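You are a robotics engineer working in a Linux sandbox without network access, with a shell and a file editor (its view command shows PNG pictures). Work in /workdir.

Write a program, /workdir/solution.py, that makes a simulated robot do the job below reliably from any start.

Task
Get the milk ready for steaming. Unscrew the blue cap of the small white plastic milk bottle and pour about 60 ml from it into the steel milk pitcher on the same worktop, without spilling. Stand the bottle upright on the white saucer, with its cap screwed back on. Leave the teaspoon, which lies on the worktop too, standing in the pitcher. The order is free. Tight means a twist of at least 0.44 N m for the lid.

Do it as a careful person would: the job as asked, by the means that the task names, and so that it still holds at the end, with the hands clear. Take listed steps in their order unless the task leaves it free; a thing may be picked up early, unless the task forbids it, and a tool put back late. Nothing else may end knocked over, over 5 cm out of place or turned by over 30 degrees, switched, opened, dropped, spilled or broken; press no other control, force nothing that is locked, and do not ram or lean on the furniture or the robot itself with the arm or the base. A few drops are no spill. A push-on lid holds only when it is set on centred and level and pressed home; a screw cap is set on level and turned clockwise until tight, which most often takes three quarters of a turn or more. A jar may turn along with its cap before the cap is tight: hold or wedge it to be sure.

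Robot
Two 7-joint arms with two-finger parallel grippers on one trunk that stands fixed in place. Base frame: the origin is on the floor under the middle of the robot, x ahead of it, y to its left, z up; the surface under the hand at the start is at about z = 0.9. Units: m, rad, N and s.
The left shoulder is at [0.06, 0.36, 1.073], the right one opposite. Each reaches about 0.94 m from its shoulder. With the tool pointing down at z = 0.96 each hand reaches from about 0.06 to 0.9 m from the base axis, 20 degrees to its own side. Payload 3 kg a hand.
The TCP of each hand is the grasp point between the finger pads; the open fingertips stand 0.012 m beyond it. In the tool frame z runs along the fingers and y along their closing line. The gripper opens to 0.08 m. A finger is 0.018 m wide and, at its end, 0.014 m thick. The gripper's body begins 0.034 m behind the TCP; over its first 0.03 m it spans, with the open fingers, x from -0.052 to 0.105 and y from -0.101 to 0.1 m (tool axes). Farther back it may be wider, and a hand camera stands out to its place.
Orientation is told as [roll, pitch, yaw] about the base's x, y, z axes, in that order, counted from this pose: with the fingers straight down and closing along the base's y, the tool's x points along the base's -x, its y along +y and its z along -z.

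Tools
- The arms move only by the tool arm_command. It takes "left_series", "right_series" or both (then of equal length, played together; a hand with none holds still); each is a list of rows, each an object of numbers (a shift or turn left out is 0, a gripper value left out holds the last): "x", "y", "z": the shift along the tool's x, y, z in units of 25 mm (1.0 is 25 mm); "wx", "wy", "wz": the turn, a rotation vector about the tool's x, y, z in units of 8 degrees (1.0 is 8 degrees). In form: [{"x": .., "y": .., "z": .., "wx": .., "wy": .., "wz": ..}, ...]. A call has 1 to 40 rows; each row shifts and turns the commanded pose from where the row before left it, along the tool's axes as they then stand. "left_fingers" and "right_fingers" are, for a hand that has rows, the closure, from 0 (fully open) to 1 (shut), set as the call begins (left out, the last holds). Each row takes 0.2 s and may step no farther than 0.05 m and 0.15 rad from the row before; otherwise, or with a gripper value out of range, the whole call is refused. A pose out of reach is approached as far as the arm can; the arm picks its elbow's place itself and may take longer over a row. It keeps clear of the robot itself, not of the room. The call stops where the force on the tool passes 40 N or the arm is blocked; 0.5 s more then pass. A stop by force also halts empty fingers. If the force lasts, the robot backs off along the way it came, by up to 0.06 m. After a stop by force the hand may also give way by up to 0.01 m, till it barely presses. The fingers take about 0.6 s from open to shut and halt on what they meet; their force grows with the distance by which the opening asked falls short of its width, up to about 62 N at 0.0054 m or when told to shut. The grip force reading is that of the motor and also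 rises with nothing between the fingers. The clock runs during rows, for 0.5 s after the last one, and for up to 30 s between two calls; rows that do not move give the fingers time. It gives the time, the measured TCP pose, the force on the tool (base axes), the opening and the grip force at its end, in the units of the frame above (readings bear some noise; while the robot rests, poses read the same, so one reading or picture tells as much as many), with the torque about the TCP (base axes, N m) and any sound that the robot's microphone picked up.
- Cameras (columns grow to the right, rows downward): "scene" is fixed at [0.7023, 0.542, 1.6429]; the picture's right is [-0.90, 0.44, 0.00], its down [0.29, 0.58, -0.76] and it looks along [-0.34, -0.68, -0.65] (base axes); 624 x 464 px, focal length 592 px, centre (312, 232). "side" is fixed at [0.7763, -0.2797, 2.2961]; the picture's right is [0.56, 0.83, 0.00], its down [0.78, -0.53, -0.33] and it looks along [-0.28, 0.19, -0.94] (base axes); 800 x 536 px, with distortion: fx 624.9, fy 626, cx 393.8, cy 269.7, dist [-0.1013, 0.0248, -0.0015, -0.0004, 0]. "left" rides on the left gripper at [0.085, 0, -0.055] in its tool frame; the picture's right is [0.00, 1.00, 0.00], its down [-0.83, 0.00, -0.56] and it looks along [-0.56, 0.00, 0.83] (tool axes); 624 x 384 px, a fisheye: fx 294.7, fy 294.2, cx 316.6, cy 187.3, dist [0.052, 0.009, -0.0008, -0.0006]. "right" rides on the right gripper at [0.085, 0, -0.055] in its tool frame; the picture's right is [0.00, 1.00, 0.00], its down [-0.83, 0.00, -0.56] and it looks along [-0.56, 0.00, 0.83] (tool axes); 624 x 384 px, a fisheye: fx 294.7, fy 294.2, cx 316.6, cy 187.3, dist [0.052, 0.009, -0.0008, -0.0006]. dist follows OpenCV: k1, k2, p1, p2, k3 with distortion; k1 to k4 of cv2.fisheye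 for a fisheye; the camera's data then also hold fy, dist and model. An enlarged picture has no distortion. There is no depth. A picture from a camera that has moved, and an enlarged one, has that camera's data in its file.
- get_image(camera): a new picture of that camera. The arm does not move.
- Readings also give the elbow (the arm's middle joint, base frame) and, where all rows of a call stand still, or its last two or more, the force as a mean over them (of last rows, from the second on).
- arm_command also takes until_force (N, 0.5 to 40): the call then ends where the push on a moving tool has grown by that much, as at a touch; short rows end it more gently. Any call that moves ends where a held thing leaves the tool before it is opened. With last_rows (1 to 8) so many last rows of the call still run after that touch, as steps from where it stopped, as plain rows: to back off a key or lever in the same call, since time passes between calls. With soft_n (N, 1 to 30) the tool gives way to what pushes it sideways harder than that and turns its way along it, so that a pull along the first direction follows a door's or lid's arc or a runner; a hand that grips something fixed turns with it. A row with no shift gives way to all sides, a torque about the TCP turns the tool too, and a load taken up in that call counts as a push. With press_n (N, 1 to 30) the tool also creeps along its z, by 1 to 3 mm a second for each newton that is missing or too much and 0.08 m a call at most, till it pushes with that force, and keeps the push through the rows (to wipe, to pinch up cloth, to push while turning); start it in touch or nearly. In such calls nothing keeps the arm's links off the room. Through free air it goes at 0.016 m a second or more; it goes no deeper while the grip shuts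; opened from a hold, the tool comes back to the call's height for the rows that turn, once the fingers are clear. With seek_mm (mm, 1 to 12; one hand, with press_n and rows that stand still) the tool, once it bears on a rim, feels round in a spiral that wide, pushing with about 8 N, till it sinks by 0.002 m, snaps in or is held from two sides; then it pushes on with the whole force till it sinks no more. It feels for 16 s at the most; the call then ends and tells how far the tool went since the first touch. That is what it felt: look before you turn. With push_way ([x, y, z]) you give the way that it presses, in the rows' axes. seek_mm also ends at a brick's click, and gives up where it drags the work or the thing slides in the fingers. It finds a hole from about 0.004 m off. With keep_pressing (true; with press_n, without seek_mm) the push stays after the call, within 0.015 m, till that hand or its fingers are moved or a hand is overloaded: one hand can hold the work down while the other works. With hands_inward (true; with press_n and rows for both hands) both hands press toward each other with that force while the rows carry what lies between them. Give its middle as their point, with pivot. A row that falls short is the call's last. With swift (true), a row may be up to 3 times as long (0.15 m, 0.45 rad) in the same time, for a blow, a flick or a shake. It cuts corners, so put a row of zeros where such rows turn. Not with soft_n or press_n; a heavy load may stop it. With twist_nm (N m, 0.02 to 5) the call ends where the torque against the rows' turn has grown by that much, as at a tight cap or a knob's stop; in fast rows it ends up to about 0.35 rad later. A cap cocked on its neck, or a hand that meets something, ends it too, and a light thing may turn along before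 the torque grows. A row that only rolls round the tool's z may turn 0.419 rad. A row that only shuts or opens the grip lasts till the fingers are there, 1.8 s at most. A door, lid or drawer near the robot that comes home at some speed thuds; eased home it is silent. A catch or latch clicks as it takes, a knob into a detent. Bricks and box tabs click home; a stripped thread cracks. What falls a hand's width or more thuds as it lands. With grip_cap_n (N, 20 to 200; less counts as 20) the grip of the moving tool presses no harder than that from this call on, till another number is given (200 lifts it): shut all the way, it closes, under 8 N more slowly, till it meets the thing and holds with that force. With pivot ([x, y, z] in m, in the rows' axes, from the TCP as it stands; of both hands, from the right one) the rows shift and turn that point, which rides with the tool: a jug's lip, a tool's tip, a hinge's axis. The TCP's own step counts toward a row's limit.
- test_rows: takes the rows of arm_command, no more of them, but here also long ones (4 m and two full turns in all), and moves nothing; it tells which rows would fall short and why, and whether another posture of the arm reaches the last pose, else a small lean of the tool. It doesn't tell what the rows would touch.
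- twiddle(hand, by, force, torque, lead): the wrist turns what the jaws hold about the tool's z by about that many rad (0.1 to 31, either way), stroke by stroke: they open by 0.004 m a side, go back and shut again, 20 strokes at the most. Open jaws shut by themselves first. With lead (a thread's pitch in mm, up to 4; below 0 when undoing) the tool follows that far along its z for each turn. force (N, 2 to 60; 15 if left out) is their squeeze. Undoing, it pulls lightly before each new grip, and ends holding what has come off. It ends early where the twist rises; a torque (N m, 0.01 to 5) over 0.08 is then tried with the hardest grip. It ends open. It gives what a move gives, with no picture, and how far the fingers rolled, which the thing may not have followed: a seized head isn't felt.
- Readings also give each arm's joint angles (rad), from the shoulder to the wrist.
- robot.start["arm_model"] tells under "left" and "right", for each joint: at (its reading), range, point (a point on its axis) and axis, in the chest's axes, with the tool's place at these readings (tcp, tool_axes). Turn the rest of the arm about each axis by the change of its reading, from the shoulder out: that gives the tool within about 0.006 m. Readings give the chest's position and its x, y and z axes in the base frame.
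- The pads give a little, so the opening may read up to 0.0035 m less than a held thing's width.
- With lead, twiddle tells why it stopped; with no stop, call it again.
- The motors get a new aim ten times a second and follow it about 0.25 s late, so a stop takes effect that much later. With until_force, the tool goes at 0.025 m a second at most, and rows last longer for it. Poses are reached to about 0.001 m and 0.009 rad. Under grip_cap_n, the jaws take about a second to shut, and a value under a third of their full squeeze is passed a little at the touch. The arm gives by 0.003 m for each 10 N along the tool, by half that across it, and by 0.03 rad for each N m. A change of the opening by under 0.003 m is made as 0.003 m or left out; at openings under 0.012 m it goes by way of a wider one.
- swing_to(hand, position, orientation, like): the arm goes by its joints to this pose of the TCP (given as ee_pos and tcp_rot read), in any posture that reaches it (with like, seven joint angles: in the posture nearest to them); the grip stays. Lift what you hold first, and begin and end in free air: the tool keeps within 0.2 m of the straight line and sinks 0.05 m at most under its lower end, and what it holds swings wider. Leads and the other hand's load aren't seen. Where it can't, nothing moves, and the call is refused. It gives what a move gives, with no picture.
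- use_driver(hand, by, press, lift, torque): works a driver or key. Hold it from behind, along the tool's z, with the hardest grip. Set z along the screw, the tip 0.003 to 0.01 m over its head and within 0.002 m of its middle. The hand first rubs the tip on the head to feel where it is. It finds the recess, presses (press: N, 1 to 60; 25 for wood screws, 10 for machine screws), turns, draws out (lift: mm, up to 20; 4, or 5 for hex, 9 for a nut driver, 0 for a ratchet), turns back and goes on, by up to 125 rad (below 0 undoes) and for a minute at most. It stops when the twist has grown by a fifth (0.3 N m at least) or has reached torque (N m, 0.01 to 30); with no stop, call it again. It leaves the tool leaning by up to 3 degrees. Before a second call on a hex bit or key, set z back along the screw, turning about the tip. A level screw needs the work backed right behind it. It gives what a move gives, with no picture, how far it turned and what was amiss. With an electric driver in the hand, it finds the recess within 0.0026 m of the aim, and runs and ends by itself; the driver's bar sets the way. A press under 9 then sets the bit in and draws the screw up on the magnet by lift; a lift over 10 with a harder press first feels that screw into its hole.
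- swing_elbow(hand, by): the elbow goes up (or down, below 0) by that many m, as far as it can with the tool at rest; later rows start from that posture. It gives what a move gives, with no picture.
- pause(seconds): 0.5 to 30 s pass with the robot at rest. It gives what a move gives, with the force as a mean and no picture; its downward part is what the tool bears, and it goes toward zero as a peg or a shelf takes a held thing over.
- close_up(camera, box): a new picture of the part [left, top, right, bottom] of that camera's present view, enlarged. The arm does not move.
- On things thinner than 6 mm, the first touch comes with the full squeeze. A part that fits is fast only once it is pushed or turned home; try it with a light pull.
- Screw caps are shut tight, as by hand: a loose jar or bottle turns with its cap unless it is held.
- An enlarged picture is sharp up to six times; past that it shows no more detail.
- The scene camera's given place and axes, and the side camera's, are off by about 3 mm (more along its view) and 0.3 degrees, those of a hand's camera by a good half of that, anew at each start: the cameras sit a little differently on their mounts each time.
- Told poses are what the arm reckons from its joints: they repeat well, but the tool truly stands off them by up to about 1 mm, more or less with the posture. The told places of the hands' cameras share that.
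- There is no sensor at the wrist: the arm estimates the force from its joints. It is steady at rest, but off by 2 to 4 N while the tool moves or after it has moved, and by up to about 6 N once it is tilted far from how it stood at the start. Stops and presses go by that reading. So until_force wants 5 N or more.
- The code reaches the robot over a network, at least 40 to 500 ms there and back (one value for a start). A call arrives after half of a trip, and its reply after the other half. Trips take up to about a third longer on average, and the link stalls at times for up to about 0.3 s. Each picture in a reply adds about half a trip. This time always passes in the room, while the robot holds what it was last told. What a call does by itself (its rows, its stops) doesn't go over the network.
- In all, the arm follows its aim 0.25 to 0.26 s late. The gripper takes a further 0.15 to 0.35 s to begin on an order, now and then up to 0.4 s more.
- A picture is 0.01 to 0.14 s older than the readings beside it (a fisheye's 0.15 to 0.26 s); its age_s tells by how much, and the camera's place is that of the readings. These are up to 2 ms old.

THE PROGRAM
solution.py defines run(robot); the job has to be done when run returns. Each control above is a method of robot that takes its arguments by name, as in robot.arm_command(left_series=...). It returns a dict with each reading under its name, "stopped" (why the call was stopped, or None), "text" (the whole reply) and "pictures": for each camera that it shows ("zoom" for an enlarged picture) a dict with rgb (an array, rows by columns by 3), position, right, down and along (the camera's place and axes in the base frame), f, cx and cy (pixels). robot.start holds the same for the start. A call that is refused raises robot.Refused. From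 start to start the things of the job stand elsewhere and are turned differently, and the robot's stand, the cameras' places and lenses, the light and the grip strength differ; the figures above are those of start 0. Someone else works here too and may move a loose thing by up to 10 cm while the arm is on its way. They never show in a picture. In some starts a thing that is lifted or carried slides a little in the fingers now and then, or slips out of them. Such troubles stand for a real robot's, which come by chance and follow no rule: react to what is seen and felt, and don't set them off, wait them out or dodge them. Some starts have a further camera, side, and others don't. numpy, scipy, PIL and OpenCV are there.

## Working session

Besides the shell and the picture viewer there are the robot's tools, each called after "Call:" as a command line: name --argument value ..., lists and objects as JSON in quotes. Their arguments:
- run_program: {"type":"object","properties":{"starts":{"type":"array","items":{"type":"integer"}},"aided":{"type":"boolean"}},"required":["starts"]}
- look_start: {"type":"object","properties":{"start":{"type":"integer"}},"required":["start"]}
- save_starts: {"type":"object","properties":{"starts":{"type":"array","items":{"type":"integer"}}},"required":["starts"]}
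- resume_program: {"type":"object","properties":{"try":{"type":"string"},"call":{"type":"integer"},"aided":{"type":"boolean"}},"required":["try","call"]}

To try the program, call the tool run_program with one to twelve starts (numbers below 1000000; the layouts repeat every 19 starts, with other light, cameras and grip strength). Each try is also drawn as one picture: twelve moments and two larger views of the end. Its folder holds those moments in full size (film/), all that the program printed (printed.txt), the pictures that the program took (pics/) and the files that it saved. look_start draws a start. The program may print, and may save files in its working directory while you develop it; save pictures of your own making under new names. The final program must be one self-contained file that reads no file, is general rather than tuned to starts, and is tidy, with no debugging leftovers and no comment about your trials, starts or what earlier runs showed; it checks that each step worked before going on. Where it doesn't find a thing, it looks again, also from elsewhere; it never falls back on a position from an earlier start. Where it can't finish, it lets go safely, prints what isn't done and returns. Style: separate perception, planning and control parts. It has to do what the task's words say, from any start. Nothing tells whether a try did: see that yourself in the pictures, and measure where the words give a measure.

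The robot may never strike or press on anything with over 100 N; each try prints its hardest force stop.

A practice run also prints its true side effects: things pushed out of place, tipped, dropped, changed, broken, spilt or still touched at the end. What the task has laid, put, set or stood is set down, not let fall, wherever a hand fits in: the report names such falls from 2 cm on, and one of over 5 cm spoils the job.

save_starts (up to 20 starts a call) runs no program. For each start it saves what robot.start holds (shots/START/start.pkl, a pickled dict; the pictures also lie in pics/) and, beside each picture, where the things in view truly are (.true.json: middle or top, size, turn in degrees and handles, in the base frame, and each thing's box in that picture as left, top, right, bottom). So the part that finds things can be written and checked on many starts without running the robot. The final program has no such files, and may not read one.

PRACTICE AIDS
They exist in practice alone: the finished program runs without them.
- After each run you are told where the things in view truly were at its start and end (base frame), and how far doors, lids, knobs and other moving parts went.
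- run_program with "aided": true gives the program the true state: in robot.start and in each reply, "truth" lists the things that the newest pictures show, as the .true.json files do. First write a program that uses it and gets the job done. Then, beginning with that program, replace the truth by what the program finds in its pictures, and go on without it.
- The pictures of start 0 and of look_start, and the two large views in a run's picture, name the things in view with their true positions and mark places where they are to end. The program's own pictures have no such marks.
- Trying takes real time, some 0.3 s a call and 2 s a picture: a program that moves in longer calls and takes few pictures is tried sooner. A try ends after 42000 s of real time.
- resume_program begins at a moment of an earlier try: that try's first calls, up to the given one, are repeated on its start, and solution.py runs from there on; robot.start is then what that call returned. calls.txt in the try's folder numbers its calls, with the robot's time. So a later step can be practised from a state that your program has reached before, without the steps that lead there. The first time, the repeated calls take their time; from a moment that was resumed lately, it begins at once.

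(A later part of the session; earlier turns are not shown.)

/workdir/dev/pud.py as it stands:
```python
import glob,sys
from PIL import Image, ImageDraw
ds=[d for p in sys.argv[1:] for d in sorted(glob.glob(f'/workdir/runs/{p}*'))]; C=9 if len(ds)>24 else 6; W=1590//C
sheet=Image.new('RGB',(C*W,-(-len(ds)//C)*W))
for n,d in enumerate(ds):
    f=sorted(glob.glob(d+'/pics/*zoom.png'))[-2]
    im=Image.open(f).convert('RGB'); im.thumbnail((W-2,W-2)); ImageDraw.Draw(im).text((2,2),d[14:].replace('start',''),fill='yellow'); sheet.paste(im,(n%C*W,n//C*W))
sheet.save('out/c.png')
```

Call:
run_program --starts '[114000,133001,133003,133004,133005,133010,133011,133014,133017,133000,133007,133013]'

```text
start 114000: the program ran to its end; ended at 399 s after 218 calls; force stops 0; side effects: none; picture: runs/041_start114000/film.png
truly, at the start (base frame, m): milk bottle middle [0.46, -0.156, 0.976], turned -157.0 degrees; milk pitcher middle [0.346, -0.009, 0.948], turned -156.0 degrees; saucer middle [0.659, -0.163, 0.909], turned 23.0 degrees; teaspoon middle [0.736, -0.018, 0.907], turned -20.0 degrees; steam wand middle [0.471, 0.325, 1.104], turned to 42.0 degrees (shut 0.0, open 65.0); lid middle [0.46, -0.156, 1.048], turned -158.0 degrees; power button middle [0.495, 0.405, 1.164], slid to -0.0 (shut 0.0, open 0.002); chocolate syrup lid middle [0.288, -0.534, 1.104], turned to 163.0 degrees (shut 0.0, open 165.0); espresso button middle [0.521, 0.417, 1.164], slid to -0.0 (shut 0.0, open 0.002); long coffee button middle [0.546, 0.429, 1.164], slid to -0.0 (shut 0.0, open 0.002); steam dial middle [0.537, 0.415, 1.123], turned to 0.0 degrees (shut 0.0, open -60.0); stemmed glass middle [0.355, -0.465, 0.981], turned 90.0 degrees; rinse button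 middle [0.572, 0.44, 1.164], slid to -0.0 (shut 0.0, open 0.002); shot glass middle [0.511, -0.509, 0.934], turned 20.0 degrees
truly, at the end (base frame, m): milk bottle middle [0.659, -0.163, 0.987], turned 142.0 degrees; milk pitcher middle [0.346, -0.009, 0.948], turned -156.0 degrees; saucer middle [0.659, -0.163, 0.909], turned 23.0 degrees; teaspoon middle [0.329, -0.004, 0.968], turned -67.0 degrees; syrup cap middle [0.353, -0.669, 1.202], turned 130.0 degrees; hopper lid middle [0.46, 0.606, 1.222], turned 25.0 degrees; power button middle [0.495, 0.405, 1.164], slid to -0.0 (shut 0.0, open 0.002); espresso button middle [0.521, 0.417, 1.164], slid to -0.0 (shut 0.0, open 0.002); long coffee button middle [0.546, 0.429, 1.164], slid to -0.0 (shut 0.0, open 0.002); chocolate syrup lid middle [0.288, -0.534, 1.104], turned to 163.0 degrees (shut 0.0, open 165.0); rinse button middle [0.572, 0.44, 1.164], slid to -0.0 (shut 0.0, open 0.002); steam dial middle [0.537, 0.415, 1.123], turned to 0.0 degrees (shut 0.0, open -60.0); steam wand middle [0.471, 0.325, 1.104], turned to 42.0 degrees (shut 0.0, open 65.0); coffee machine middle [0.478, 0.543, 1.063], turned 25.0 degrees; syrup bottle middle [0.353, -0.669, 1.054], turned 130.0 degrees; chocolate syrup bottle middle [0.307, -0.573, 1.003], turned 116.0 degrees
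truly, parts that move: steam wand turns from 0 (shut) to 65 (open) degrees: 42 at the start, 42 to 42 on the way, 42 at the end; power button slides from 0 (shut) to 2 (open) mm: -0 at the start, -0 to -0 on the way, -0 at the end; chocolate syrup lid turns from 0 (shut) to 165 (open) degrees: 163 at the start, 163 to 163 on the way, 163 at the end; espresso button slides from 0 (shut) to 2 (open) mm: -0 at the start, -0 to -0 on the way, -0 at the end; long coffee button slides from 0 (shut) to 2 (open) mm: -0 at the start, -0 to -0 on the way, -0 at the end; steam dial turns from 0 (shut) to -60 (open) degrees: 0 at the start, 0 to 0 on the way, 0 at the end; rinse button slides from 0 (shut) to 2 (open) mm: -0 at the start, -0 to -0 on the way, -0 at the end

start 133001: the program ran to its end; ended at 473 s after 244 calls; force stops 0; side effects: none; picture: runs/041_start133001/film.png
truly, at the start (base frame, m): milk bottle middle [0.479, -0.151, 0.976], turned -143.0 degrees; milk pitcher middle [0.376, 0.01, 0.948], turned 15.0 degrees; saucer middle [0.683, -0.219, 0.909], turned 91.0 degrees; teaspoon middle [0.548, 0.069, 0.907], turned 97.0 degrees; steam wand middle [0.521, 0.375, 1.104], turned to 42.0 degrees (shut 0.0, open 65.0); syrup cap middle [0.403, -0.619, 1.202], turned 130.0 degrees; power button middle [0.545, 0.455, 1.164], slid to -0.0 (shut 0.0, open 0.002); espresso button middle [0.571, 0.467, 1.164], slid to -0.0 (shut 0.0, open 0.002); chocolate syrup lid middle [0.338, -0.484, 1.104], turned to 163.0 degrees (shut 0.0, open 165.0); long coffee button middle [0.596, 0.479, 1.164], slid to -0.0 (shut 0.0, open 0.002); steam dial middle [0.587, 0.465, 1.123], turned to 0.0 degrees (shut 0.0, open -60.0); rinse button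 middle [0.622, 0.49, 1.164], slid to -0.0 (shut 0.0, open 0.002); stemmed glass middle [0.405, -0.415, 0.981], turned 90.0 degrees; lid middle [0.479, -0.151, 1.048], turned -144.0 degrees; shot glass middle [0.561, -0.459, 0.934], turned 20.0 degrees; syrup bottle middle [0.403, -0.619, 1.054], turned 130.0 degrees
truly, at the end (base frame, m): milk bottle middle [0.683, -0.219, 0.987], turned 136.0 degrees; milk pitcher middle [0.376, 0.01, 0.948], turned 15.0 degrees; saucer middle [0.683, -0.219, 0.909], turned 91.0 degrees; teaspoon middle [0.393, 0.003, 0.968], turned 96.0 degrees; syrup cap middle [0.403, -0.619, 1.202], turned 130.0 degrees; chocolate syrup lid middle [0.338, -0.484, 1.104], turned to 163.0 degrees (shut 0.0, open 165.0); power button middle [0.545, 0.455, 1.164], slid to -0.0 (shut 0.0, open 0.002); espresso button middle [0.571, 0.467, 1.164], slid to -0.0 (shut 0.0, open 0.002); long coffee button middle [0.596, 0.479, 1.164], slid to -0.0 (shut 0.0, open 0.002); rinse button middle [0.622, 0.49, 1.164], slid to -0.0 (shut 0.0, open 0.002); steam wand middle [0.521, 0.375, 1.104], turned to 42.0 degrees (shut 0.0, open 65.0); steam dial middle [0.587, 0.465, 1.123], turned to 0.0 degrees (shut 0.0, open -60.0); syrup bottle middle [0.403, -0.619, 1.054], turned 130.0 degrees; coffee machine middle [0.528, 0.593, 1.063], turned 25.0 degrees; chocolate syrup bottle middle [0.357, -0.523, 1.003], turned 116.0 degrees; stemmed glass middle [0.405, -0.415, 0.981], turned 90.0 degrees
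truly, parts that move: steam wand turns from 0 (shut) to 65 (open) degrees: 42 at the start, 42 to 42 on the way, 42 at the end; power button slides from 0 (shut) to 2 (open) mm: -0 at the start, -0 to -0 on the way, -0 at the end; espresso button slides from 0 (shut) to 2 (open) mm: -0 at the start, -0 to -0 on the way, -0 at the end; chocolate syrup lid turns from 0 (shut) to 165 (open) degrees: 163 at the start, 163 to 163 on the way, 163 at the end; long coffee button slides from 0 (shut) to 2 (open) mm: -0 at the start, -0 to -0 on the way, -0 at the end; steam dial turns from 0 (shut) to -60 (open) degrees: 0 at the start, 0 to 0 on the way, 0 at the end; rinse button slides from 0 (shut) to 2 (open) mm: -0 at the start, -0 to -0 on the way, -0 at the end; top island drawer slides from 0 (shut) to 420 (open) mm: 0 at the start, 0 to 0 on the way, 0 at the end
Trouble: the left hand did not get where it was sent (stopped in row 9 (left hand): the held thing left the tool; the commanded pose is now the measured one)
Trouble: the right hand did not get where it was sent (stopped in row 5 (right hand): the held thing left the tool; the commanded pose is now the measured one)

start 133003: the program ran to its end; ended at 349 s after 172 calls; force stops 0; side effects: none; picture: runs/041_start133003/film.png
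truly, at the start (base frame, m): milk bottle middle [0.431, -0.113, 0.976], turned 63.0 degrees; milk pitcher middle [0.437, 0.116, 0.948], turned -119.0 degrees; saucer middle [0.604, -0.162, 0.909], turned 42.0 degrees; teaspoon middle [0.633, 0.054, 0.907], turned 141.0 degrees; steam wand middle [0.471, 0.375, 1.104], turned to 42.0 degrees (shut 0.0, open 65.0); power button middle [0.495, 0.455, 1.164], slid to -0.0 (shut 0.0, open 0.002); espresso button middle [0.521, 0.467, 1.164], slid to -0.0 (shut 0.0, open 0.002); long coffee button middle [0.546, 0.479, 1.164], slid to -0.0 (shut 0.0, open 0.002); steam dial middle [0.537, 0.465, 1.123], turned to 0.0 degrees (shut 0.0, open -60.0); rinse button middle [0.571, 0.491, 1.164], slid to -0.0 (shut 0.0, open 0.002); syrup cap middle [0.353, -0.619, 1.202], turned 130.0 degrees; lid middle [0.431, -0.113, 1.048], turned 63.0 degrees; chocolate syrup lid middle [0.288, -0.484, 1.104], turned to 163.0 degrees (shut 0.0, open 165.0); stemmed glass middle [0.355, -0.415, 0.981], turned 90.0 degrees; shot glass middle [0.511, -0.459, 0.934], turned 20.0 degrees; shot glass middle [0.463, -0.53, 0.934], turned 130.0 degrees
truly, at the end (base frame, m): milk bottle middle [0.604, -0.162, 0.987], turned 12.0 degrees; milk pitcher middle [0.437, 0.116, 0.948], turned -119.0 degrees; saucer middle [0.604, -0.162, 0.909], turned 42.0 degrees; teaspoon middle [0.418, 0.102, 0.967], turned 8.0 degrees; syrup cap middle [0.353, -0.619, 1.202], turned 130.0 degrees; hopper lid middle [0.46, 0.656, 1.222], turned 25.0 degrees; power button middle [0.495, 0.455, 1.164], slid to -0.0 (shut 0.0, open 0.002); espresso button middle [0.521, 0.467, 1.164], slid to -0.0 (shut 0.0, open 0.002); long coffee button middle [0.546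, 0.479, 1.164], slid to -0.0 (shut 0.0, open 0.002); chocolate syrup lid middle [0.288, -0.484, 1.104], turned to 163.0 degrees (shut 0.0, open 165.0); rinse button middle [0.571, 0.491, 1.164], slid to -0.0 (shut 0.0, open 0.002); steam dial middle [0.537, 0.465, 1.123], turned to 0.0 degrees (shut 0.0, open -60.0); steam wand middle [0.471, 0.375, 1.104], turned to 42.0 degrees (shut 0.0, open 65.0); syrup bottle middle [0.353, -0.619, 1.054], turned 130.0 degrees; coffee machine middle [0.478, 0.593, 1.063], turned 25.0 degrees; chocolate syrup bottle middle [0.307, -0.523, 1.003], turned 116.0 degrees
truly, parts that move: steam wand turns from 0 (shut) to 65 (open) degrees: 42 at the start, 42 to 42 on the way, 42 at the end; power button slides from 0 (shut) to 2 (open) mm: -0 at the start, -0 to -0 on the way, -0 at the end; espresso button slides from 0 (shut) to 2 (open) mm: -0 at the start, -0 to -0 on the way, -0 at the end; long coffee button slides from 0 (shut) to 2 (open) mm: -0 at the start, -0 to -0 on the way, -0 at the end; steam dial turns from 0 (shut) to -60 (open) degrees: 0 at the start, 0 to 0 on the way, 0 at the end; rinse button slides from 0 (shut) to 2 (open) mm: -0 at the start, -0 to -0 on the way, -0 at the end; chocolate syrup lid turns from 0 (shut) to 165 (open) degrees: 163 at the start, 163 to 163 on the way, 163 at the end; top island drawer slides from 0 (shut) to 420 (open) mm: 0 at the start, 0 to 0 on the way, 0 at the end

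start 133004: the program ran to its end; ended at 361 s after 190 calls; force stops 0; side effects: none; picture: runs/041_start133004/film.png
truly, at the start (base frame, m): milk bottle middle [0.414, -0.241, 0.976], turned -13.0 degrees; milk pitcher middle [0.488, 0.059, 0.948], turned 8.0 degrees; saucer middle [0.659, -0.13, 0.909], turned 67.0 degrees; teaspoon middle [0.425, -0.085, 0.907], turned 121.0 degrees; steam wand middle [0.471, 0.325, 1.104], turned to 42.0 degrees (shut 0.0, open 65.0); lid middle [0.414, -0.241, 1.048], turned -13.0 degrees; power button middle [0.495, 0.405, 1.164], slid to -0.0 (shut 0.0, open 0.002); espresso button middle [0.521, 0.417, 1.164], slid to -0.0 (shut 0.0, open 0.002); long coffee button middle [0.546, 0.429, 1.164], slid to -0.0 (shut 0.0, open 0.002); steam dial middle [0.537, 0.415, 1.123], turned to 0.0 degrees (shut 0.0, open -60.0); chocolate syrup lid middle [0.288, -0.534, 1.104], turned to 163.0 degrees (shut 0.0, open 165.0); syrup cap middle [0.353, -0.669, 1.202], turned 130.0 degrees; rinse button middle [0.571, 0.441, 1.164], slid to -0.0 (shut 0.0, open 0.002); stemmed glass middle [0.355, -0.465, 0.981], turned 90.0 degrees; shot glass middle [0.511, -0.509, 0.934], turned 20.0 degrees; chocolate syrup bottle middle [0.307, -0.573, 1.003], turned 116.0 degrees
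truly, at the end (base frame, m): milk bottle middle [0.659, -0.13, 0.987], turned -51.0 degrees; milk pitcher middle [0.488, 0.059, 0.948], turned 8.0 degrees; saucer middle [0.659, -0.13, 0.909], turned 67.0 degrees; teaspoon middle [0.512, 0.054, 0.967], turned 124.0 degrees; syrup cap middle [0.353, -0.669, 1.202], turned 130.0 degrees; hopper lid middle [0.46, 0.606, 1.222], turned 25.0 degrees; power button middle [0.495, 0.405, 1.164], slid to -0.0 (shut 0.0, open 0.002); espresso button middle [0.521, 0.417, 1.164], slid to -0.0 (shut 0.0, open 0.002); long coffee button middle [0.546, 0.429, 1.164], slid to -0.0 (shut 0.0, open 0.002); chocolate syrup lid middle [0.288, -0.534, 1.104], turned to 163.0 degrees (shut 0.0, open 165.0); rinse button middle [0.571, 0.441, 1.164], slid to -0.0 (shut 0.0, open 0.002); steam dial middle [0.537, 0.415, 1.123], turned to 0.0 degrees (shut 0.0, open -60.0); steam wand middle [0.471, 0.325, 1.104], turned to 42.0 degrees (shut 0.0, open 65.0); coffee machine middle [0.478, 0.543, 1.063], turned 25.0 degrees; syrup bottle middle [0.353, -0.669, 1.054], turned 130.0 degrees; chocolate syrup bottle middle [0.307, -0.573, 1.003], turned 116.0 degrees
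truly, parts that move: steam wand turns from 0 (shut) to 65 (open) degrees: 42 at the start, 42 to 42 on the way, 42 at the end; power button slides from 0 (shut) to 2 (open) mm: -0 at the start, -0 to -0 on the way, -0 at the end; espresso button slides from 0 (shut) to 2 (open) mm: -0 at the start, -0 to -0 on the way, -0 at the end; long coffee button slides from 0 (shut) to 2 (open) mm: -0 at the start, -0 to -0 on the way, -0 at the end; steam dial turns from 0 (shut) to -60 (open) degrees: 0 at the start, 0 to 0 on the way, 0 at the end; chocolate syrup lid turns from 0 (shut) to 165 (open) degrees: 163 at the start, 163 to 163 on the way, 163 at the end; rinse button slides from 0 (shut) to 2 (open) mm: -0 at the start, -0 to -0 on the way, -0 at the end

start 133005: the program ran to its end; ended at 516 s after 246 calls; force stops 0; side effects: none; picture: runs/041_start133005/film.png
truly, at the start (base frame, m): milk bottle middle [0.443, -0.146, 0.976], turned 41.0 degrees; milk pitcher middle [0.418, 0.194, 0.948], turned -159.0 degrees; saucer middle [0.681, -0.13, 0.909], turned -16.0 degrees; teaspoon middle [0.606, 0.125, 0.907], turned 60.0 degrees; lid middle [0.443, -0.146, 1.048], turned 41.0 degrees; steam wand middle [0.521, 0.375, 1.104], turned to 42.0 degrees (shut 0.0, open 65.0); chocolate syrup lid middle [0.338, -0.484, 1.104], turned to 163.0 degrees (shut 0.0, open 165.0); power button middle [0.545, 0.455, 1.164], slid to -0.0 (shut 0.0, open 0.002); espresso button middle [0.571, 0.467, 1.164], slid to -0.0 (shut 0.0, open 0.002); stemmed glass middle [0.405, -0.415, 0.981], turned 90.0 degrees; long coffee button middle [0.596, 0.479, 1.164], slid to -0.0 (shut 0.0, open 0.002); steam dial middle [0.587, 0.465, 1.123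], turned to 0.0 degrees (shut 0.0, open -60.0); rinse button middle [0.622, 0.49, 1.164], slid to -0.0 (shut 0.0, open 0.002); chocolate syrup bottle middle [0.357, -0.523, 1.003], turned 116.0 degrees; shot glass middle [0.561, -0.459, 0.934], turned 20.0 degrees
truly, at the end (base frame, m): milk bottle middle [0.681, -0.13, 0.987], turned -7.0 degrees; milk pitcher middle [0.418, 0.194, 0.948], turned -159.0 degrees; saucer middle [0.681, -0.13, 0.909], turned -17.0 degrees; teaspoon middle [0.408, 0.197, 0.967], turned -137.0 degrees; syrup cap middle [0.403, -0.619, 1.202], turned 130.0 degrees; hopper lid middle [0.51, 0.656, 1.222], turned 25.0 degrees; chocolate syrup lid middle [0.338, -0.484, 1.104], turned to 163.0 degrees (shut 0.0, open 165.0); power button middle [0.545, 0.455, 1.164], slid to -0.0 (shut 0.0, open 0.002); espresso button middle [0.571, 0.467, 1.164], slid to -0.0 (shut 0.0, open 0.002); long coffee button middle [0.596, 0.479, 1.164], slid to -0.0 (shut 0.0, open 0.002); rinse button middle [0.622, 0.49, 1.164], slid to -0.0 (shut 0.0, open 0.002); steam wand middle [0.521, 0.375, 1.104], turned to 42.0 degrees (shut 0.0, open 65.0); steam dial middle [0.587, 0.465, 1.123], turned to 0.0 degrees (shut 0.0, open -60.0); syrup bottle middle [0.403, -0.619, 1.054], turned 130.0 degrees; coffee machine middle [0.528, 0.593, 1.063], turned 25.0 degrees; chocolate syrup bottle middle [0.357, -0.523, 1.003], turned 116.0 degrees
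truly, parts that move: steam wand turns from 0 (shut) to 65 (open) degrees: 42 at the start, 42 to 42 on the way, 42 at the end; chocolate syrup lid turns from 0 (shut) to 165 (open) degrees: 163 at the start, 163 to 163 on the way, 163 at the end; power button slides from 0 (shut) to 2 (open) mm: -0 at the start, -0 to -0 on the way, -0 at the end; espresso button slides from 0 (shut) to 2 (open) mm: -0 at the start, -0 to -0 on the way, -0 at the end; long coffee button slides from 0 (shut) to 2 (open) mm: -0 at the start, -0 to -0 on the way, -0 at the end; steam dial turns from 0 (shut) to -60 (open) degrees: 0 at the start, 0 to 0 on the way, 0 at the end; rinse button slides from 0 (shut) to 2 (open) mm: -0 at the start, -0 to -0 on the way, -0 at the end; top island drawer slides from 0 (shut) to 420 (open) mm: 0 at the start, 0 to 0 on the way, 0 at the end
Trouble: the left hand did not get where it was sent (stopped in row 36 (left hand): the held thing left the tool; the commanded pose is now the measured one)
Trouble: the right hand did not get where it was sent (stopped in row 15 (right hand): the held thing left the tool; the commanded pose is now the measured one)

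start 133010: the program ran to its end; ended at 348 s after 176 calls; force stops 0; side effects: none; picture: runs/041_start133010/film.png
truly, at the start (base frame, m): milk bottle middle [0.421, -0.175, 0.976], turned 50.0 degrees; milk pitcher middle [0.352, 0.053, 0.948], turned 105.0 degrees; saucer middle [0.696, -0.012, 0.909], turned 88.0 degrees; teaspoon middle [0.573, 0.096, 0.907], turned 62.0 degrees; syrup cap middle [0.403, -0.569, 1.202], turned 130.0 degrees; chocolate syrup lid middle [0.338, -0.434, 1.104], turned to 163.0 degrees (shut 0.0, open 165.0); lid middle [0.421, -0.175, 1.048], turned 50.0 degrees; stemmed glass middle [0.405, -0.365, 0.981], turned 90.0 degrees; shot glass middle [0.561, -0.409, 0.934], turned 20.0 degrees; chocolate syrup bottle middle [0.357, -0.473, 1.003], turned 116.0 degrees; steam wand middle [0.521, 0.425, 1.104], turned to 42.0 degrees (shut 0.0, open 65.0); syrup bottle middle [0.403, -0.569, 1.054], turned 130.0 degrees; shot glass middle [0.513, -0.48, 0.934], turned 130.0 degrees; power button middle [0.545, 0.505, 1.164], slid to -0.0 (shut 0.0, open 0.002); coffee bean bag middle [0.527, -0.665, 1.002]; sprinkle dish middle [0.538, -0.562, 0.923], turned 90.0 degrees
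truly, at the end (base frame, m): milk bottle middle [0.696, -0.012, 0.987], turned 19.0 degrees; milk pitcher middle [0.352, 0.053, 0.948], turned 105.0 degrees; saucer middle [0.696, -0.012, 0.909], turned 87.0 degrees; teaspoon middle [0.342, 0.06, 0.967], turned 55.0 degrees; syrup cap middle [0.403, -0.569, 1.202], turned 130.0 degrees; power button middle [0.545, 0.505, 1.164], slid to -0.0 (shut 0.0, open 0.002); chocolate syrup lid middle [0.338, -0.434, 1.104], turned to 163.0 degrees (shut 0.0, open 165.0); espresso button middle [0.571, 0.517, 1.164], slid to -0.0 (shut 0.0, open 0.002); hopper lid middle [0.51, 0.706, 1.222], turned 25.0 degrees; long coffee button middle [0.596, 0.529, 1.164], slid to -0.0 (shut 0.0, open 0.002); steam wand middle [0.521, 0.425, 1.104], turned to 42.0 degrees (shut 0.0, open 65.0); steam dial middle [0.587, 0.515, 1.123], turned to 0.0 degrees (shut 0.0, open -60.0); syrup bottle middle [0.403, -0.569, 1.054], turned 130.0 degrees; chocolate syrup bottle middle [0.357, -0.473, 1.003], turned 116.0 degrees; coffee bean bag middle [0.527, -0.665, 1.002]; coffee machine middle [0.528, 0.643, 1.063], turned 25.0 degrees
truly, parts that move: chocolate syrup lid turns from 0 (shut) to 165 (open) degrees: 163 at the start, 163 to 163 on the way, 163 at the end; steam wand turns from 0 (shut) to 65 (open) degrees: 42 at the start, 42 to 42 on the way, 42 at the end; power button slides from 0 (shut) to 2 (open) mm: -0 at the start, -0 to -0 on the way, -0 at the end; espresso button slides from 0 (shut) to 2 (open) mm: -0 at the start, -0 to -0 on the way, -0 at the end; steam dial turns from 0 (shut) to -60 (open) degrees: 0 at the start, 0 to 0 on the way, 0 at the end; long coffee button slides from 0 (shut) to 2 (open) mm: -0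 at the start, -0 to -0 on the way, -0 at the end; top island drawer slides from 0 (shut) to 420 (open) mm: 0 at the start, 0 to 0 on the way, 0 at the end; middle island drawer slides from 0 (shut) to 420 (open) mm: 0 at the start, 0 to 0 on the way, 0 at the end

start 133011: the program ran to its end; ended at 427 s after 202 calls; force stops 0; side effects: none; picture: runs/041_start133011/film.png
truly, at the start (base frame, m): milk bottle middle [0.461, -0.197, 0.976], turned -159.0 degrees; milk pitcher middle [0.386, 0.019, 0.948], turned -177.0 degrees; saucer middle [0.713, -0.251, 0.909], turned -156.0 degrees; teaspoon middle [0.588, 0.205, 0.907], turned 11.0 degrees; chocolate syrup lid middle [0.338, -0.484, 1.104], turned to 163.0 degrees (shut 0.0, open 165.0); lid middle [0.461, -0.197, 1.048], turned -160.0 degrees; stemmed glass middle [0.405, -0.415, 0.981], turned 90.0 degrees; syrup cap middle [0.403, -0.619, 1.202], turned 130.0 degrees; steam wand middle [0.521, 0.375, 1.104], turned to 42.0 degrees (shut 0.0, open 65.0); chocolate syrup bottle middle [0.357, -0.523, 1.003], turned 116.0 degrees; power button middle [0.545, 0.455, 1.164], slid to -0.0 (shut 0.0, open 0.002); shot glass middle [0.561, -0.459, 0.934], turned 20.0 degrees; syrup bottle middle [0.403, -0.619, 1.054], turned 130.0 degrees; espresso button middle [0.571, 0.467, 1.164], slid to -0.0 (shut 0.0, open 0.002); shot glass middle [0.513, -0.53, 0.934], turned 130.0 degrees; long coffee button middle [0.596, 0.479, 1.164], slid to -0.0 (shut 0.0, open 0.002)
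truly, at the end (base frame, m): milk bottle middle [0.713, -0.251, 0.987], turned 144.0 degrees; milk pitcher middle [0.386, 0.019, 0.948], turned -177.0 degrees; saucer middle [0.713, -0.251, 0.909], turned -156.0 degrees; teaspoon middle [0.37, 0.007, 0.968], turned 94.0 degrees; syrup cap middle [0.403, -0.619, 1.202], turned 130.0 degrees; hopper lid middle [0.51, 0.656, 1.222], turned 25.0 degrees; chocolate syrup lid middle [0.338, -0.484, 1.104], turned to 163.0 degrees (shut 0.0, open 165.0); power button middle [0.545, 0.455, 1.164], slid to -0.0 (shut 0.0, open 0.002); espresso button middle [0.571, 0.467, 1.164], slid to -0.0 (shut 0.0, open 0.002); long coffee button middle [0.596, 0.479, 1.164], slid to -0.0 (shut 0.0, open 0.002); rinse button middle [0.622, 0.49, 1.164], slid to -0.0 (shut 0.0, open 0.002); steam wand middle [0.521, 0.375, 1.104], turned to 42.0 degrees (shut 0.0, open 65.0); steam dial middle [0.587, 0.465, 1.123], turned to 0.0 degrees (shut 0.0, open -60.0); syrup bottle middle [0.403, -0.619, 1.054], turned 130.0 degrees; coffee machine middle [0.528, 0.593, 1.063], turned 25.0 degrees; chocolate syrup bottle middle [0.357, -0.523, 1.003], turned 116.0 degrees
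truly, parts that move: chocolate syrup lid turns from 0 (shut) to 165 (open) degrees: 163 at the start, 163 to 163 on the way, 163 at the end; steam wand turns from 0 (shut) to 65 (open) degrees: 42 at the start, 42 to 42 on the way, 42 at the end; power button slides from 0 (shut) to 2 (open) mm: -0 at the start, -0 to -0 on the way, -0 at the end; espresso button slides from 0 (shut) to 2 (open) mm: -0 at the start, -0 to -0 on the way, -0 at the end; long coffee button slides from 0 (shut) to 2 (open) mm: -0 at the start, -0 to -0 on the way, -0 at the end; steam dial turns from 0 (shut) to -60 (open) degrees: 0 at the start, 0 to 0 on the way, 0 at the end; rinse button slides from 0 (shut) to 2 (open) mm: -0 at the start, -0 to -0 on the way, -0 at the end; top island drawer slides from 0 (shut) to 420 (open) mm: 0 at the start, 0 to 0 on the way, 0 at the end

start 133014: the program ran to its end; ended at 467 s after 220 calls; force stops 0; side effects: none; picture: runs/041_start133014/film.png
truly, at the start (base frame, m): milk bottle middle [0.436, -0.166, 0.976], turned 88.0 degrees; milk pitcher middle [0.387, 0.159, 0.948], turned 111.0 degrees; saucer middle [0.69, -0.126, 0.909], turned 7.0 degrees; teaspoon middle [0.872, 0.172, 0.907], turned -52.0 degrees; steam wand middle [0.521, 0.375, 1.104], turned to 42.0 degrees (shut 0.0, open 65.0); power button middle [0.545, 0.455, 1.164], slid to -0.0 (shut 0.0, open 0.002); lid middle [0.436, -0.166, 1.048], turned 88.0 degrees; espresso button middle [0.571, 0.467, 1.164], slid to -0.0 (shut 0.0, open 0.002); chocolate syrup lid middle [0.338, -0.484, 1.104], turned to 163.0 degrees (shut 0.0, open 165.0); long coffee button middle [0.596, 0.479, 1.164], slid to -0.0 (shut 0.0, open 0.002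); steam dial middle [0.587, 0.465, 1.123], turned to 0.0 degrees (shut 0.0, open -60.0); rinse button middle [0.622, 0.49, 1.164], slid to -0.0 (shut 0.0, open 0.002); stemmed glass middle [0.405, -0.415, 0.981], turned 90.0 degrees; shot glass middle [0.561, -0.459, 0.934], turned 20.0 degrees; shot glass middle [0.513, -0.53, 0.934], turned 130.0 degrees; chocolate syrup bottle middle [0.357, -0.523, 1.003], turned 116.0 degrees
truly, at the end (base frame, m): milk bottle middle [0.69, -0.126, 0.987], turned 49.0 degrees; milk pitcher middle [0.387, 0.159, 0.948], turned 111.0 degrees; saucer middle [0.69, -0.126, 0.909], turned 7.0 degrees; teaspoon middle [0.383, 0.184, 0.967], turned -100.0 degrees; syrup cap middle [0.403, -0.619, 1.202], turned 130.0 degrees; hopper lid middle [0.51, 0.656, 1.222], turned 25.0 degrees; chocolate syrup lid middle [0.338, -0.484, 1.104], turned to 163.0 degrees (shut 0.0, open 165.0); power button middle [0.545, 0.455, 1.164], slid to -0.0 (shut 0.0, open 0.002); espresso button middle [0.571, 0.467, 1.164], slid to -0.0 (shut 0.0, open 0.002); long coffee button middle [0.596, 0.479, 1.164], slid to -0.0 (shut 0.0, open 0.002); rinse button middle [0.622, 0.49, 1.164], slid to -0.0 (shut 0.0, open 0.002); steam wand middle [0.521, 0.375, 1.104], turned to 42.0 degrees (shut 0.0, open 65.0); steam dial middle [0.587, 0.465, 1.123], turned to 0.0 degrees (shut 0.0, open -60.0); syrup bottle middle [0.403, -0.619, 1.054], turned 130.0 degrees; coffee machine middle [0.528, 0.593, 1.063], turned 25.0 degrees; chocolate syrup bottle middle [0.357, -0.523, 1.003], turned 116.0 degrees
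truly, parts that move: steam wand turns from 0 (shut) to 65 (open) degrees: 42 at the start, 42 to 42 on the way, 42 at the end; power button slides from 0 (shut) to 2 (open) mm: -0 at the start, -0 to -0 on the way, -0 at the end; espresso button slides from 0 (shut) to 2 (open) mm: -0 at the start, -0 to -0 on the way, -0 at the end; chocolate syrup lid turns from 0 (shut) to 165 (open) degrees: 163 at the start, 163 to 163 on the way, 163 at the end; long coffee button slides from 0 (shut) to 2 (open) mm: -0 at the start, -0 to -0 on the way, -0 at the end; steam dial turns from 0 (shut) to -60 (open) degrees: 0 at the start, 0 to 0 on the way, 0 at the end; rinse button slides from 0 (shut) to 2 (open) mm: -0 at the start, -0 to -0 on the way, -0 at the end; top island drawer slides from 0 (shut) to 420 (open) mm: 0 at the start, 0 to 0 on the way, 0 at the end

start 133017: the program ran to its end; ended at 397 s after 203 calls; force stops 0; side effects: none; picture: runs/041_start133017/film.png
truly, at the start (base frame, m): milk bottle middle [0.518, -0.085, 0.976], turned -7.0 degrees; milk pitcher middle [0.649, 0.201, 0.948], turned -103.0 degrees; saucer middle [0.675, -0.167, 0.909], turned 140.0 degrees; teaspoon middle [0.563, 0.143, 0.907], turned 93.0 degrees; lid middle [0.518, -0.085, 1.048], turned -7.0 degrees; steam wand middle [0.521, 0.425, 1.104], turned to 42.0 degrees (shut 0.0, open 65.0); chocolate syrup lid middle [0.338, -0.434, 1.104], turned to 163.0 degrees (shut 0.0, open 165.0); stemmed glass middle [0.405, -0.365, 0.981], turned 90.0 degrees; power button middle [0.545, 0.505, 1.164], slid to -0.0 (shut 0.0, open 0.002); espresso button middle [0.571, 0.517, 1.164], slid to -0.0 (shut 0.0, open 0.002); long coffee button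 middle [0.596, 0.529, 1.164], slid to -0.0 (shut 0.0, open 0.002); steam dial middle [0.587, 0.515, 1.123], turned to 0.0 degrees (shut 0.0, open -60.0); rinse button middle [0.621, 0.541, 1.164], slid to -0.0 (shut 0.0, open 0.002); shot glass middle [0.561, -0.409, 0.934], turned 20.0 degrees; chocolate syrup bottle middle [0.357, -0.473, 1.003], turned 116.0 degrees; shot glass middle [0.513, -0.48, 0.934], turned 130.0 degrees
truly, at the end (base frame, m): milk bottle middle [0.675, -0.167, 0.987], turned -72.0 degrees; milk pitcher middle [0.649, 0.201, 0.948], turned -103.0 degrees; saucer middle [0.675, -0.167, 0.909], turned 140.0 degrees; teaspoon middle [0.657, 0.185, 0.967], turned -175.0 degrees; syrup cap middle [0.403, -0.569, 1.202], turned 130.0 degrees; chocolate syrup lid middle [0.338, -0.434, 1.104], turned to 163.0 degrees (shut 0.0, open 165.0); steam wand middle [0.521, 0.425, 1.104], turned to 42.0 degrees (shut 0.0, open 65.0); syrup bottle middle [0.403, -0.569, 1.054], turned 130.0 degrees; chocolate syrup bottle middle [0.357, -0.473, 1.003], turned 116.0 degrees; coffee bean bag middle [0.527, -0.665, 1.002]; coffee machine middle [0.528, 0.643, 1.063], turned 25.0 degrees; stemmed glass middle [0.405, -0.365, 0.981], turned 90.0 degrees; water tank middle [0.464, 0.605, 1.0], turned 25.0 degrees
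truly, parts that move: steam wand turns from 0 (shut) to 65 (open) degrees: 42 at the start, 42 to 42 on the way, 42 at the end; chocolate syrup lid turns from 0 (shut) to 165 (open) degrees: 163 at the start, 163 to 163 on the way, 163 at the end; power button slides from 0 (shut) to 2 (open) mm: -0 at the start, -0 to -0 on the way, -0 at the end; espresso button slides from 0 (shut) to 2 (open) mm: -0 at the start, -0 to -0 on the way, -0 at the end; long coffee button slides from 0 (shut) to 2 (open) mm: -0 at the start, -0 to -0 on the way, -0 at the end; steam dial turns from 0 (shut) to -60 (open) degrees: 0 at the start, 0 to 0 on the way, 0 at the end; rinse button slides from 0 (shut) to 2 (open) mm: -0 at the start, -0 to -0 on the way, -0 at the end

start 133000: the program ran to its end; ended at 445 s after 192 calls; force stops 0; side effects: none; picture: runs/041_start133000/film.png
truly, at the start (base frame, m): milk bottle middle [0.46, -0.156, 0.976], turned -157.0 degrees; milk pitcher middle [0.346, -0.008, 0.948], turned -156.0 degrees; saucer middle [0.659, -0.163, 0.909], turned 23.0 degrees; teaspoon middle [0.736, -0.018, 0.907], turned -20.0 degrees; lid middle [0.46, -0.156, 1.048], turned -157.0 degrees; chocolate syrup lid middle [0.288, -0.534, 1.104], turned to 163.0 degrees (shut 0.0, open 165.0); steam wand middle [0.471, 0.325, 1.104], turned to 42.0 degrees (shut 0.0, open 65.0); stemmed glass middle [0.355, -0.465, 0.981], turned 90.0 degrees; power button middle [0.495, 0.405, 1.164], slid to -0.0 (shut 0.0, open 0.002); espresso button middle [0.521, 0.417, 1.164], slid to -0.0 (shut 0.0, open 0.002); long coffee button middle [0.546, 0.429, 1.164], slid to -0.0 (shut 0.0, open 0.002); steam dial middle [0.537, 0.415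, 1.123], turned to 0.0 degrees (shut 0.0, open -60.0); shot glass middle [0.511, -0.509, 0.934], turned 20.0 degrees; rinse button middle [0.571, 0.441, 1.164], slid to -0.0 (shut 0.0, open 0.002); chocolate syrup bottle middle [0.307, -0.573, 1.003], turned 116.0 degrees; shot glass middle [0.463, -0.58, 0.934], turned 130.0 degrees
truly, at the end (base frame, m): milk bottle middle [0.659, -0.163, 0.987], turned 137.0 degrees; milk pitcher middle [0.346, -0.008, 0.948], turned -156.0 degrees; saucer middle [0.659, -0.163, 0.909], turned 23.0 degrees; teaspoon middle [0.329, -0.003, 0.968], turned -68.0 degrees; syrup cap middle [0.353, -0.669, 1.202], turned 130.0 degrees; hopper lid middle [0.46, 0.606, 1.222], turned 25.0 degrees; power button middle [0.495, 0.405, 1.164], slid to -0.0 (shut 0.0, open 0.002); espresso button middle [0.521, 0.417, 1.164], slid to -0.0 (shut 0.0, open 0.002); long coffee button middle [0.546, 0.429, 1.164], slid to -0.0 (shut 0.0, open 0.002); chocolate syrup lid middle [0.288, -0.534, 1.104], turned to 163.0 degrees (shut 0.0, open 165.0); rinse button middle [0.571, 0.441, 1.164], slid to -0.0 (shut 0.0, open 0.002); steam dial middle [0.537, 0.415, 1.123], turned to 0.0 degrees (shut 0.0, open -60.0); steam wand middle [0.471, 0.325, 1.104], turned to 42.0 degrees (shut 0.0, open 65.0); coffee machine middle [0.478, 0.543, 1.063], turned 25.0 degrees; syrup bottle middle [0.353, -0.669, 1.054], turned 130.0 degrees; chocolate syrup bottle middle [0.307, -0.573, 1.003], turned 116.0 degrees
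truly, parts that move: chocolate syrup lid turns from 0 (shut) to 165 (open) degrees: 163 at the start, 163 to 163 on the way, 163 at the end; steam wand turns from 0 (shut) to 65 (open) degrees: 42 at the start, 42 to 42 on the way, 42 at the end; power button slides from 0 (shut) to 2 (open) mm: -0 at the start, -0 to -0 on the way, -0 at the end; espresso button slides from 0 (shut) to 2 (open) mm: -0 at the start, -0 to -0 on the way, -0 at the end; long coffee button slides from 0 (shut) to 2 (open) mm: -0 at the start, -0 to -0 on the way, -0 at the end; steam dial turns from 0 (shut) to -60 (open) degrees: 0 at the start, 0 to 0 on the way, 0 at the end; rinse button slides from 0 (shut) to 2 (open) mm: -0 at the start, -0 to -0 on the way, -0 at the end; top island drawer slides from 0 (shut) to 420 (open) mm: 0 at the start, 0 to 0 on the way, 0 at the end

start 133007: the program ran to its end; ended at 481 s after 256 calls; force stops 0; side effects: none; picture: runs/041_start133007/film.png
truly, at the start (base frame, m): milk bottle middle [0.46, -0.177, 0.976], turned -138.0 degrees; milk pitcher middle [0.581, 0.135, 0.948], turned 29.0 degrees; saucer middle [0.77, -0.132, 0.909], turned -69.0 degrees; teaspoon middle [0.892, 0.211, 0.907], turned 70.0 degrees; lid middle [0.46, -0.177, 1.048], turned -138.0 degrees; chocolate syrup lid middle [0.388, -0.434, 1.104], turned to 163.0 degrees (shut 0.0, open 165.0); steam wand middle [0.571, 0.425, 1.104], turned to 42.0 degrees (shut 0.0, open 65.0); stemmed glass middle [0.455, -0.365, 0.981], turned 90.0 degrees; syrup cap middle [0.453, -0.569, 1.202], turned 130.0 degrees; power button middle [0.595, 0.505, 1.164], slid to -0.0 (shut 0.0, open 0.002); espresso button middle [0.621, 0.517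, 1.164], slid to -0.0 (shut 0.0, open 0.002); chocolate syrup bottle middle [0.407, -0.473, 1.003], turned 116.0 degrees; steam dial middle [0.637, 0.515, 1.123], turned to 0.0 degrees (shut 0.0, open -60.0); long coffee button middle [0.646, 0.529, 1.164], slid to -0.0 (shut 0.0, open 0.002); shot glass middle [0.611, -0.409, 0.934], turned 20.0 degrees; syrup bottle middle [0.453, -0.569, 1.054], turned 130.0 degrees
truly, at the end (base frame, m): milk bottle middle [0.77, -0.132, 0.987], turned -179.0 degrees; milk pitcher middle [0.581, 0.135, 0.948], turned 28.0 degrees; saucer middle [0.77, -0.132, 0.909], turned -69.0 degrees; teaspoon middle [0.599, 0.132, 0.968], turned 117.0 degrees; syrup cap middle [0.453, -0.569, 1.202], turned 130.0 degrees; chocolate syrup lid middle [0.388, -0.434, 1.104], turned to 163.0 degrees (shut 0.0, open 165.0); power button middle [0.595, 0.505, 1.164], slid to -0.0 (shut 0.0, open 0.002); hopper lid middle [0.56, 0.706, 1.222], turned 25.0 degrees; espresso button middle [0.621, 0.517, 1.164], slid to -0.0 (shut 0.0, open 0.002); steam wand middle [0.571, 0.425, 1.104], turned to 42.0 degrees (shut 0.0, open 65.0); long coffee button middle [0.646, 0.529, 1.164], slid to -0.0 (shut 0.0, open 0.002); syrup bottle middle [0.453, -0.569, 1.054], turned 130.0 degrees; steam dial middle [0.637, 0.515, 1.123], turned to 0.0 degrees (shut 0.0, open -60.0); rinse button middle [0.672, 0.54, 1.164], slid to -0.0 (shut 0.0, open 0.002); chocolate syrup bottle middle [0.407, -0.473, 1.003], turned 116.0 degrees; coffee bean bag middle [0.577, -0.665, 1.002]
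truly, parts that move: chocolate syrup lid turns from 0 (shut) to 165 (open) degrees: 163 at the start, 163 to 163 on the way, 163 at the end; steam wand turns from 0 (shut) to 65 (open) degrees: 42 at the start, 42 to 42 on the way, 42 at the end; power button slides from 0 (shut) to 2 (open) mm: -0 at the start, -0 to -0 on the way, -0 at the end; espresso button slides from 0 (shut) to 2 (open) mm: -0 at the start, -0 to -0 on the way, -0 at the end; steam dial turns from 0 (shut) to -60 (open) degrees: 0 at the start, 0 to 0 on the way, 0 at the end; long coffee button slides from 0 (shut) to 2 (open) mm: -0 at the start, -0 to -0 on the way, -0 at the end; rinse button slides from 0 (shut) to 2 (open) mm: -0 at the start, -0 to -0 on the way, -0 at the end
Trouble: the left hand did not get where it was sent (stopped in row 5 (left hand): the held thing left the tool; the commanded pose is now the measured one)
Trouble: the right hand did not get where it was sent (stopped in row 10 (right hand): the held thing left the tool; the commanded pose is now the measured one)

start 133013: the program ran to its end; ended at 458 s after 193 calls; force stops 0; side effects: none; picture: runs/041_start133013/film.png
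truly, at the start (base frame, m): milk bottle middle [0.396, -0.109, 0.976], turned -170.0 degrees; milk pitcher middle [0.526, 0.114, 0.948], turned -123.0 degrees; saucer middle [0.59, -0.063, 0.909], turned 86.0 degrees; teaspoon middle [0.677, 0.125, 0.907], turned 44.0 degrees; steam wand middle [0.471, 0.375, 1.104], turned to 42.0 degrees (shut 0.0, open 65.0); power button middle [0.495, 0.455, 1.164], slid to -0.0 (shut 0.0, open 0.002); lid middle [0.396, -0.109, 1.048], turned -170.0 degrees; espresso button middle [0.521, 0.467, 1.164], slid to -0.0 (shut 0.0, open 0.002); long coffee button middle [0.546, 0.479, 1.164], slid to -0.0 (shut 0.0, open 0.002); steam dial middle [0.537, 0.465, 1.123], turned to 0.0 degrees (shut 0.0, open -60.0); rinse button middle [0.572, 0.49, 1.164], slid to -0.0 (shut 0.0, open 0.002); chocolate syrup lid middle [0.288, -0.484, 1.104], turned to 163.0 degrees (shut 0.0, open 165.0); stemmed glass middle [0.355, -0.415, 0.981], turned 90.0 degrees
truly, at the end (base frame, m): milk bottle middle [0.59, -0.063, 0.987], turned 148.0 degrees; milk pitcher middle [0.526, 0.114, 0.948], turned -123.0 degrees; saucer middle [0.59, -0.063, 0.909], turned 86.0 degrees; teaspoon middle [0.506, 0.101, 0.968], turned 12.0 degrees; syrup cap middle [0.353, -0.619, 1.202], turned 130.0 degrees; hopper lid middle [0.46, 0.656, 1.222], turned 25.0 degrees; power button middle [0.495, 0.455, 1.164], slid to -0.0 (shut 0.0, open 0.002); espresso button middle [0.521, 0.467, 1.164], slid to -0.0 (shut 0.0, open 0.002); long coffee button middle [0.546, 0.479, 1.164], slid to -0.0 (shut 0.0, open 0.002); chocolate syrup lid middle [0.288, -0.484, 1.104], turned to 163.0 degrees (shut 0.0, open 165.0); rinse button middle [0.572, 0.49, 1.164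], slid to -0.0 (shut 0.0, open 0.002); steam dial middle [0.537, 0.465, 1.123], turned to 0.0 degrees (shut 0.0, open -60.0); steam wand middle [0.471, 0.375, 1.104], turned to 42.0 degrees (shut 0.0, open 65.0); syrup bottle middle [0.353, -0.619, 1.054], turned 130.0 degrees; coffee machine middle [0.478, 0.593, 1.063], turned 25.0 degrees; chocolate syrup bottle middle [0.307, -0.523, 1.003], turned 116.0 degrees
truly, parts that move: steam wand turns from 0 (shut) to 65 (open) degrees: 42 at the start, 42 to 42 on the way, 42 at the end; power button slides from 0 (shut) to 2 (open) mm: -0 at the start, -0 to -0 on the way, -0 at the end; espresso button slides from 0 (shut) to 2 (open) mm: -0 at the start, -0 to -0 on the way, -0 at the end; long coffee button slides from 0 (shut) to 2 (open) mm: -0 at the start, -0 to -0 on the way, -0 at the end; steam dial turns from 0 (shut) to -60 (open) degrees: 0 at the start, 0 to 0 on the way, 0 at the end; rinse button slides from 0 (shut) to 2 (open) mm: -0 at the start, -0 to -0 on the way, -0 at the end; chocolate syrup lid turns from 0 (shut) to 165 (open) degrees: 163 at the start, 163 to 163 on the way, 163 at the end
```

```bash
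cd /workdir/dev; md5sum ../solution.py final5.py; python3 chk.py 041; python3 pud.py 041_
```

```text
7c206734e66b5205ec95b45f4991db28  ../solution.py
7c206734e66b5205ec95b45f4991db28  final5.py
114000 rim fit 0.72 level 48.3 -> 63.1 mm  poured 60.5 ml  min fit 0.60 n 18 twiddles 2 
133000 rim fit 0.83 level 48.7 -> 62.6 mm  poured 56.9 ml  min fit 0.33 n 10 twiddles 2 
133001 rim fit 0.69 level 48.7 -> 63.6 mm  poured 60.7 ml  min fit 0.63 n 17 twiddles 2 Trouble: the left hand did not get where it was sent (stopped in row 9 (left hand): the held thing left the tool; the commanded pose is now the measured one) / Trouble: the right hand did not get where it was sent (stopped in row 5 (right hand): the held thing left the tool; the commanded pose is now the measured one)
133003 rim fit 0.78 level 48.0 -> 61.8 mm  poured 56.9 ml  min fit 0.64 n 12 twiddles 2 
133004 rim fit 0.75 level 48.1 -> 62.5 mm  poured 59.1 ml  min fit 0.48 n 11 twiddles 2 
133005 rim fit 0.75 level 48.8 -> 63.5 mm  poured 59.8 ml  min fit 0.60 n 12 twiddles 2 Trouble: the left hand did not get where it was sent (stopped in row 36 (left hand): the held thing left the tool; the commanded pose is now the measured one) / Trouble: the right hand did not get where it was sent (stopped in row 15 (right hand): the held thing left the tool; the commanded pose is now the measured one)
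133007 rim fit 0.85 level 48.7 -> 62.9 mm  poured 58.0 ml  min fit 0.54 n 11 twiddles 2 Trouble: the left hand did not get where it was sent (stopped in row 5 (left hand): the held thing left the tool; the commanded pose is now the measured one) / Trouble: the right hand did not get where it was sent (stopped in row 10 (right hand): the held thing left the tool; the commanded pose is now the measured one)
133010 rim fit 0.76 level 47.9 -> 62.5 mm  poured 60.0 ml  min fit 0.80 n 14 twiddles 2 
133011 rim fit 0.86 level 48.3 -> 63.1 mm  poured 60.5 ml  min fit 0.73 n 16 twiddles 2 
133013 rim fit 0.82 level 47.8 -> 62.8 mm  poured 61.6 ml  min fit 0.65 n 13 twiddles 2 
133014 rim fit 0.84 level 49.3 -> 64.7 mm  poured 62.1 ml  min fit 0.69 n 14 twiddles 2 
133017 rim fit 0.86 level 47.6 -> 62.1 mm  poured 59.8 ml  min fit 0.47 n 16 twiddles 2 
```

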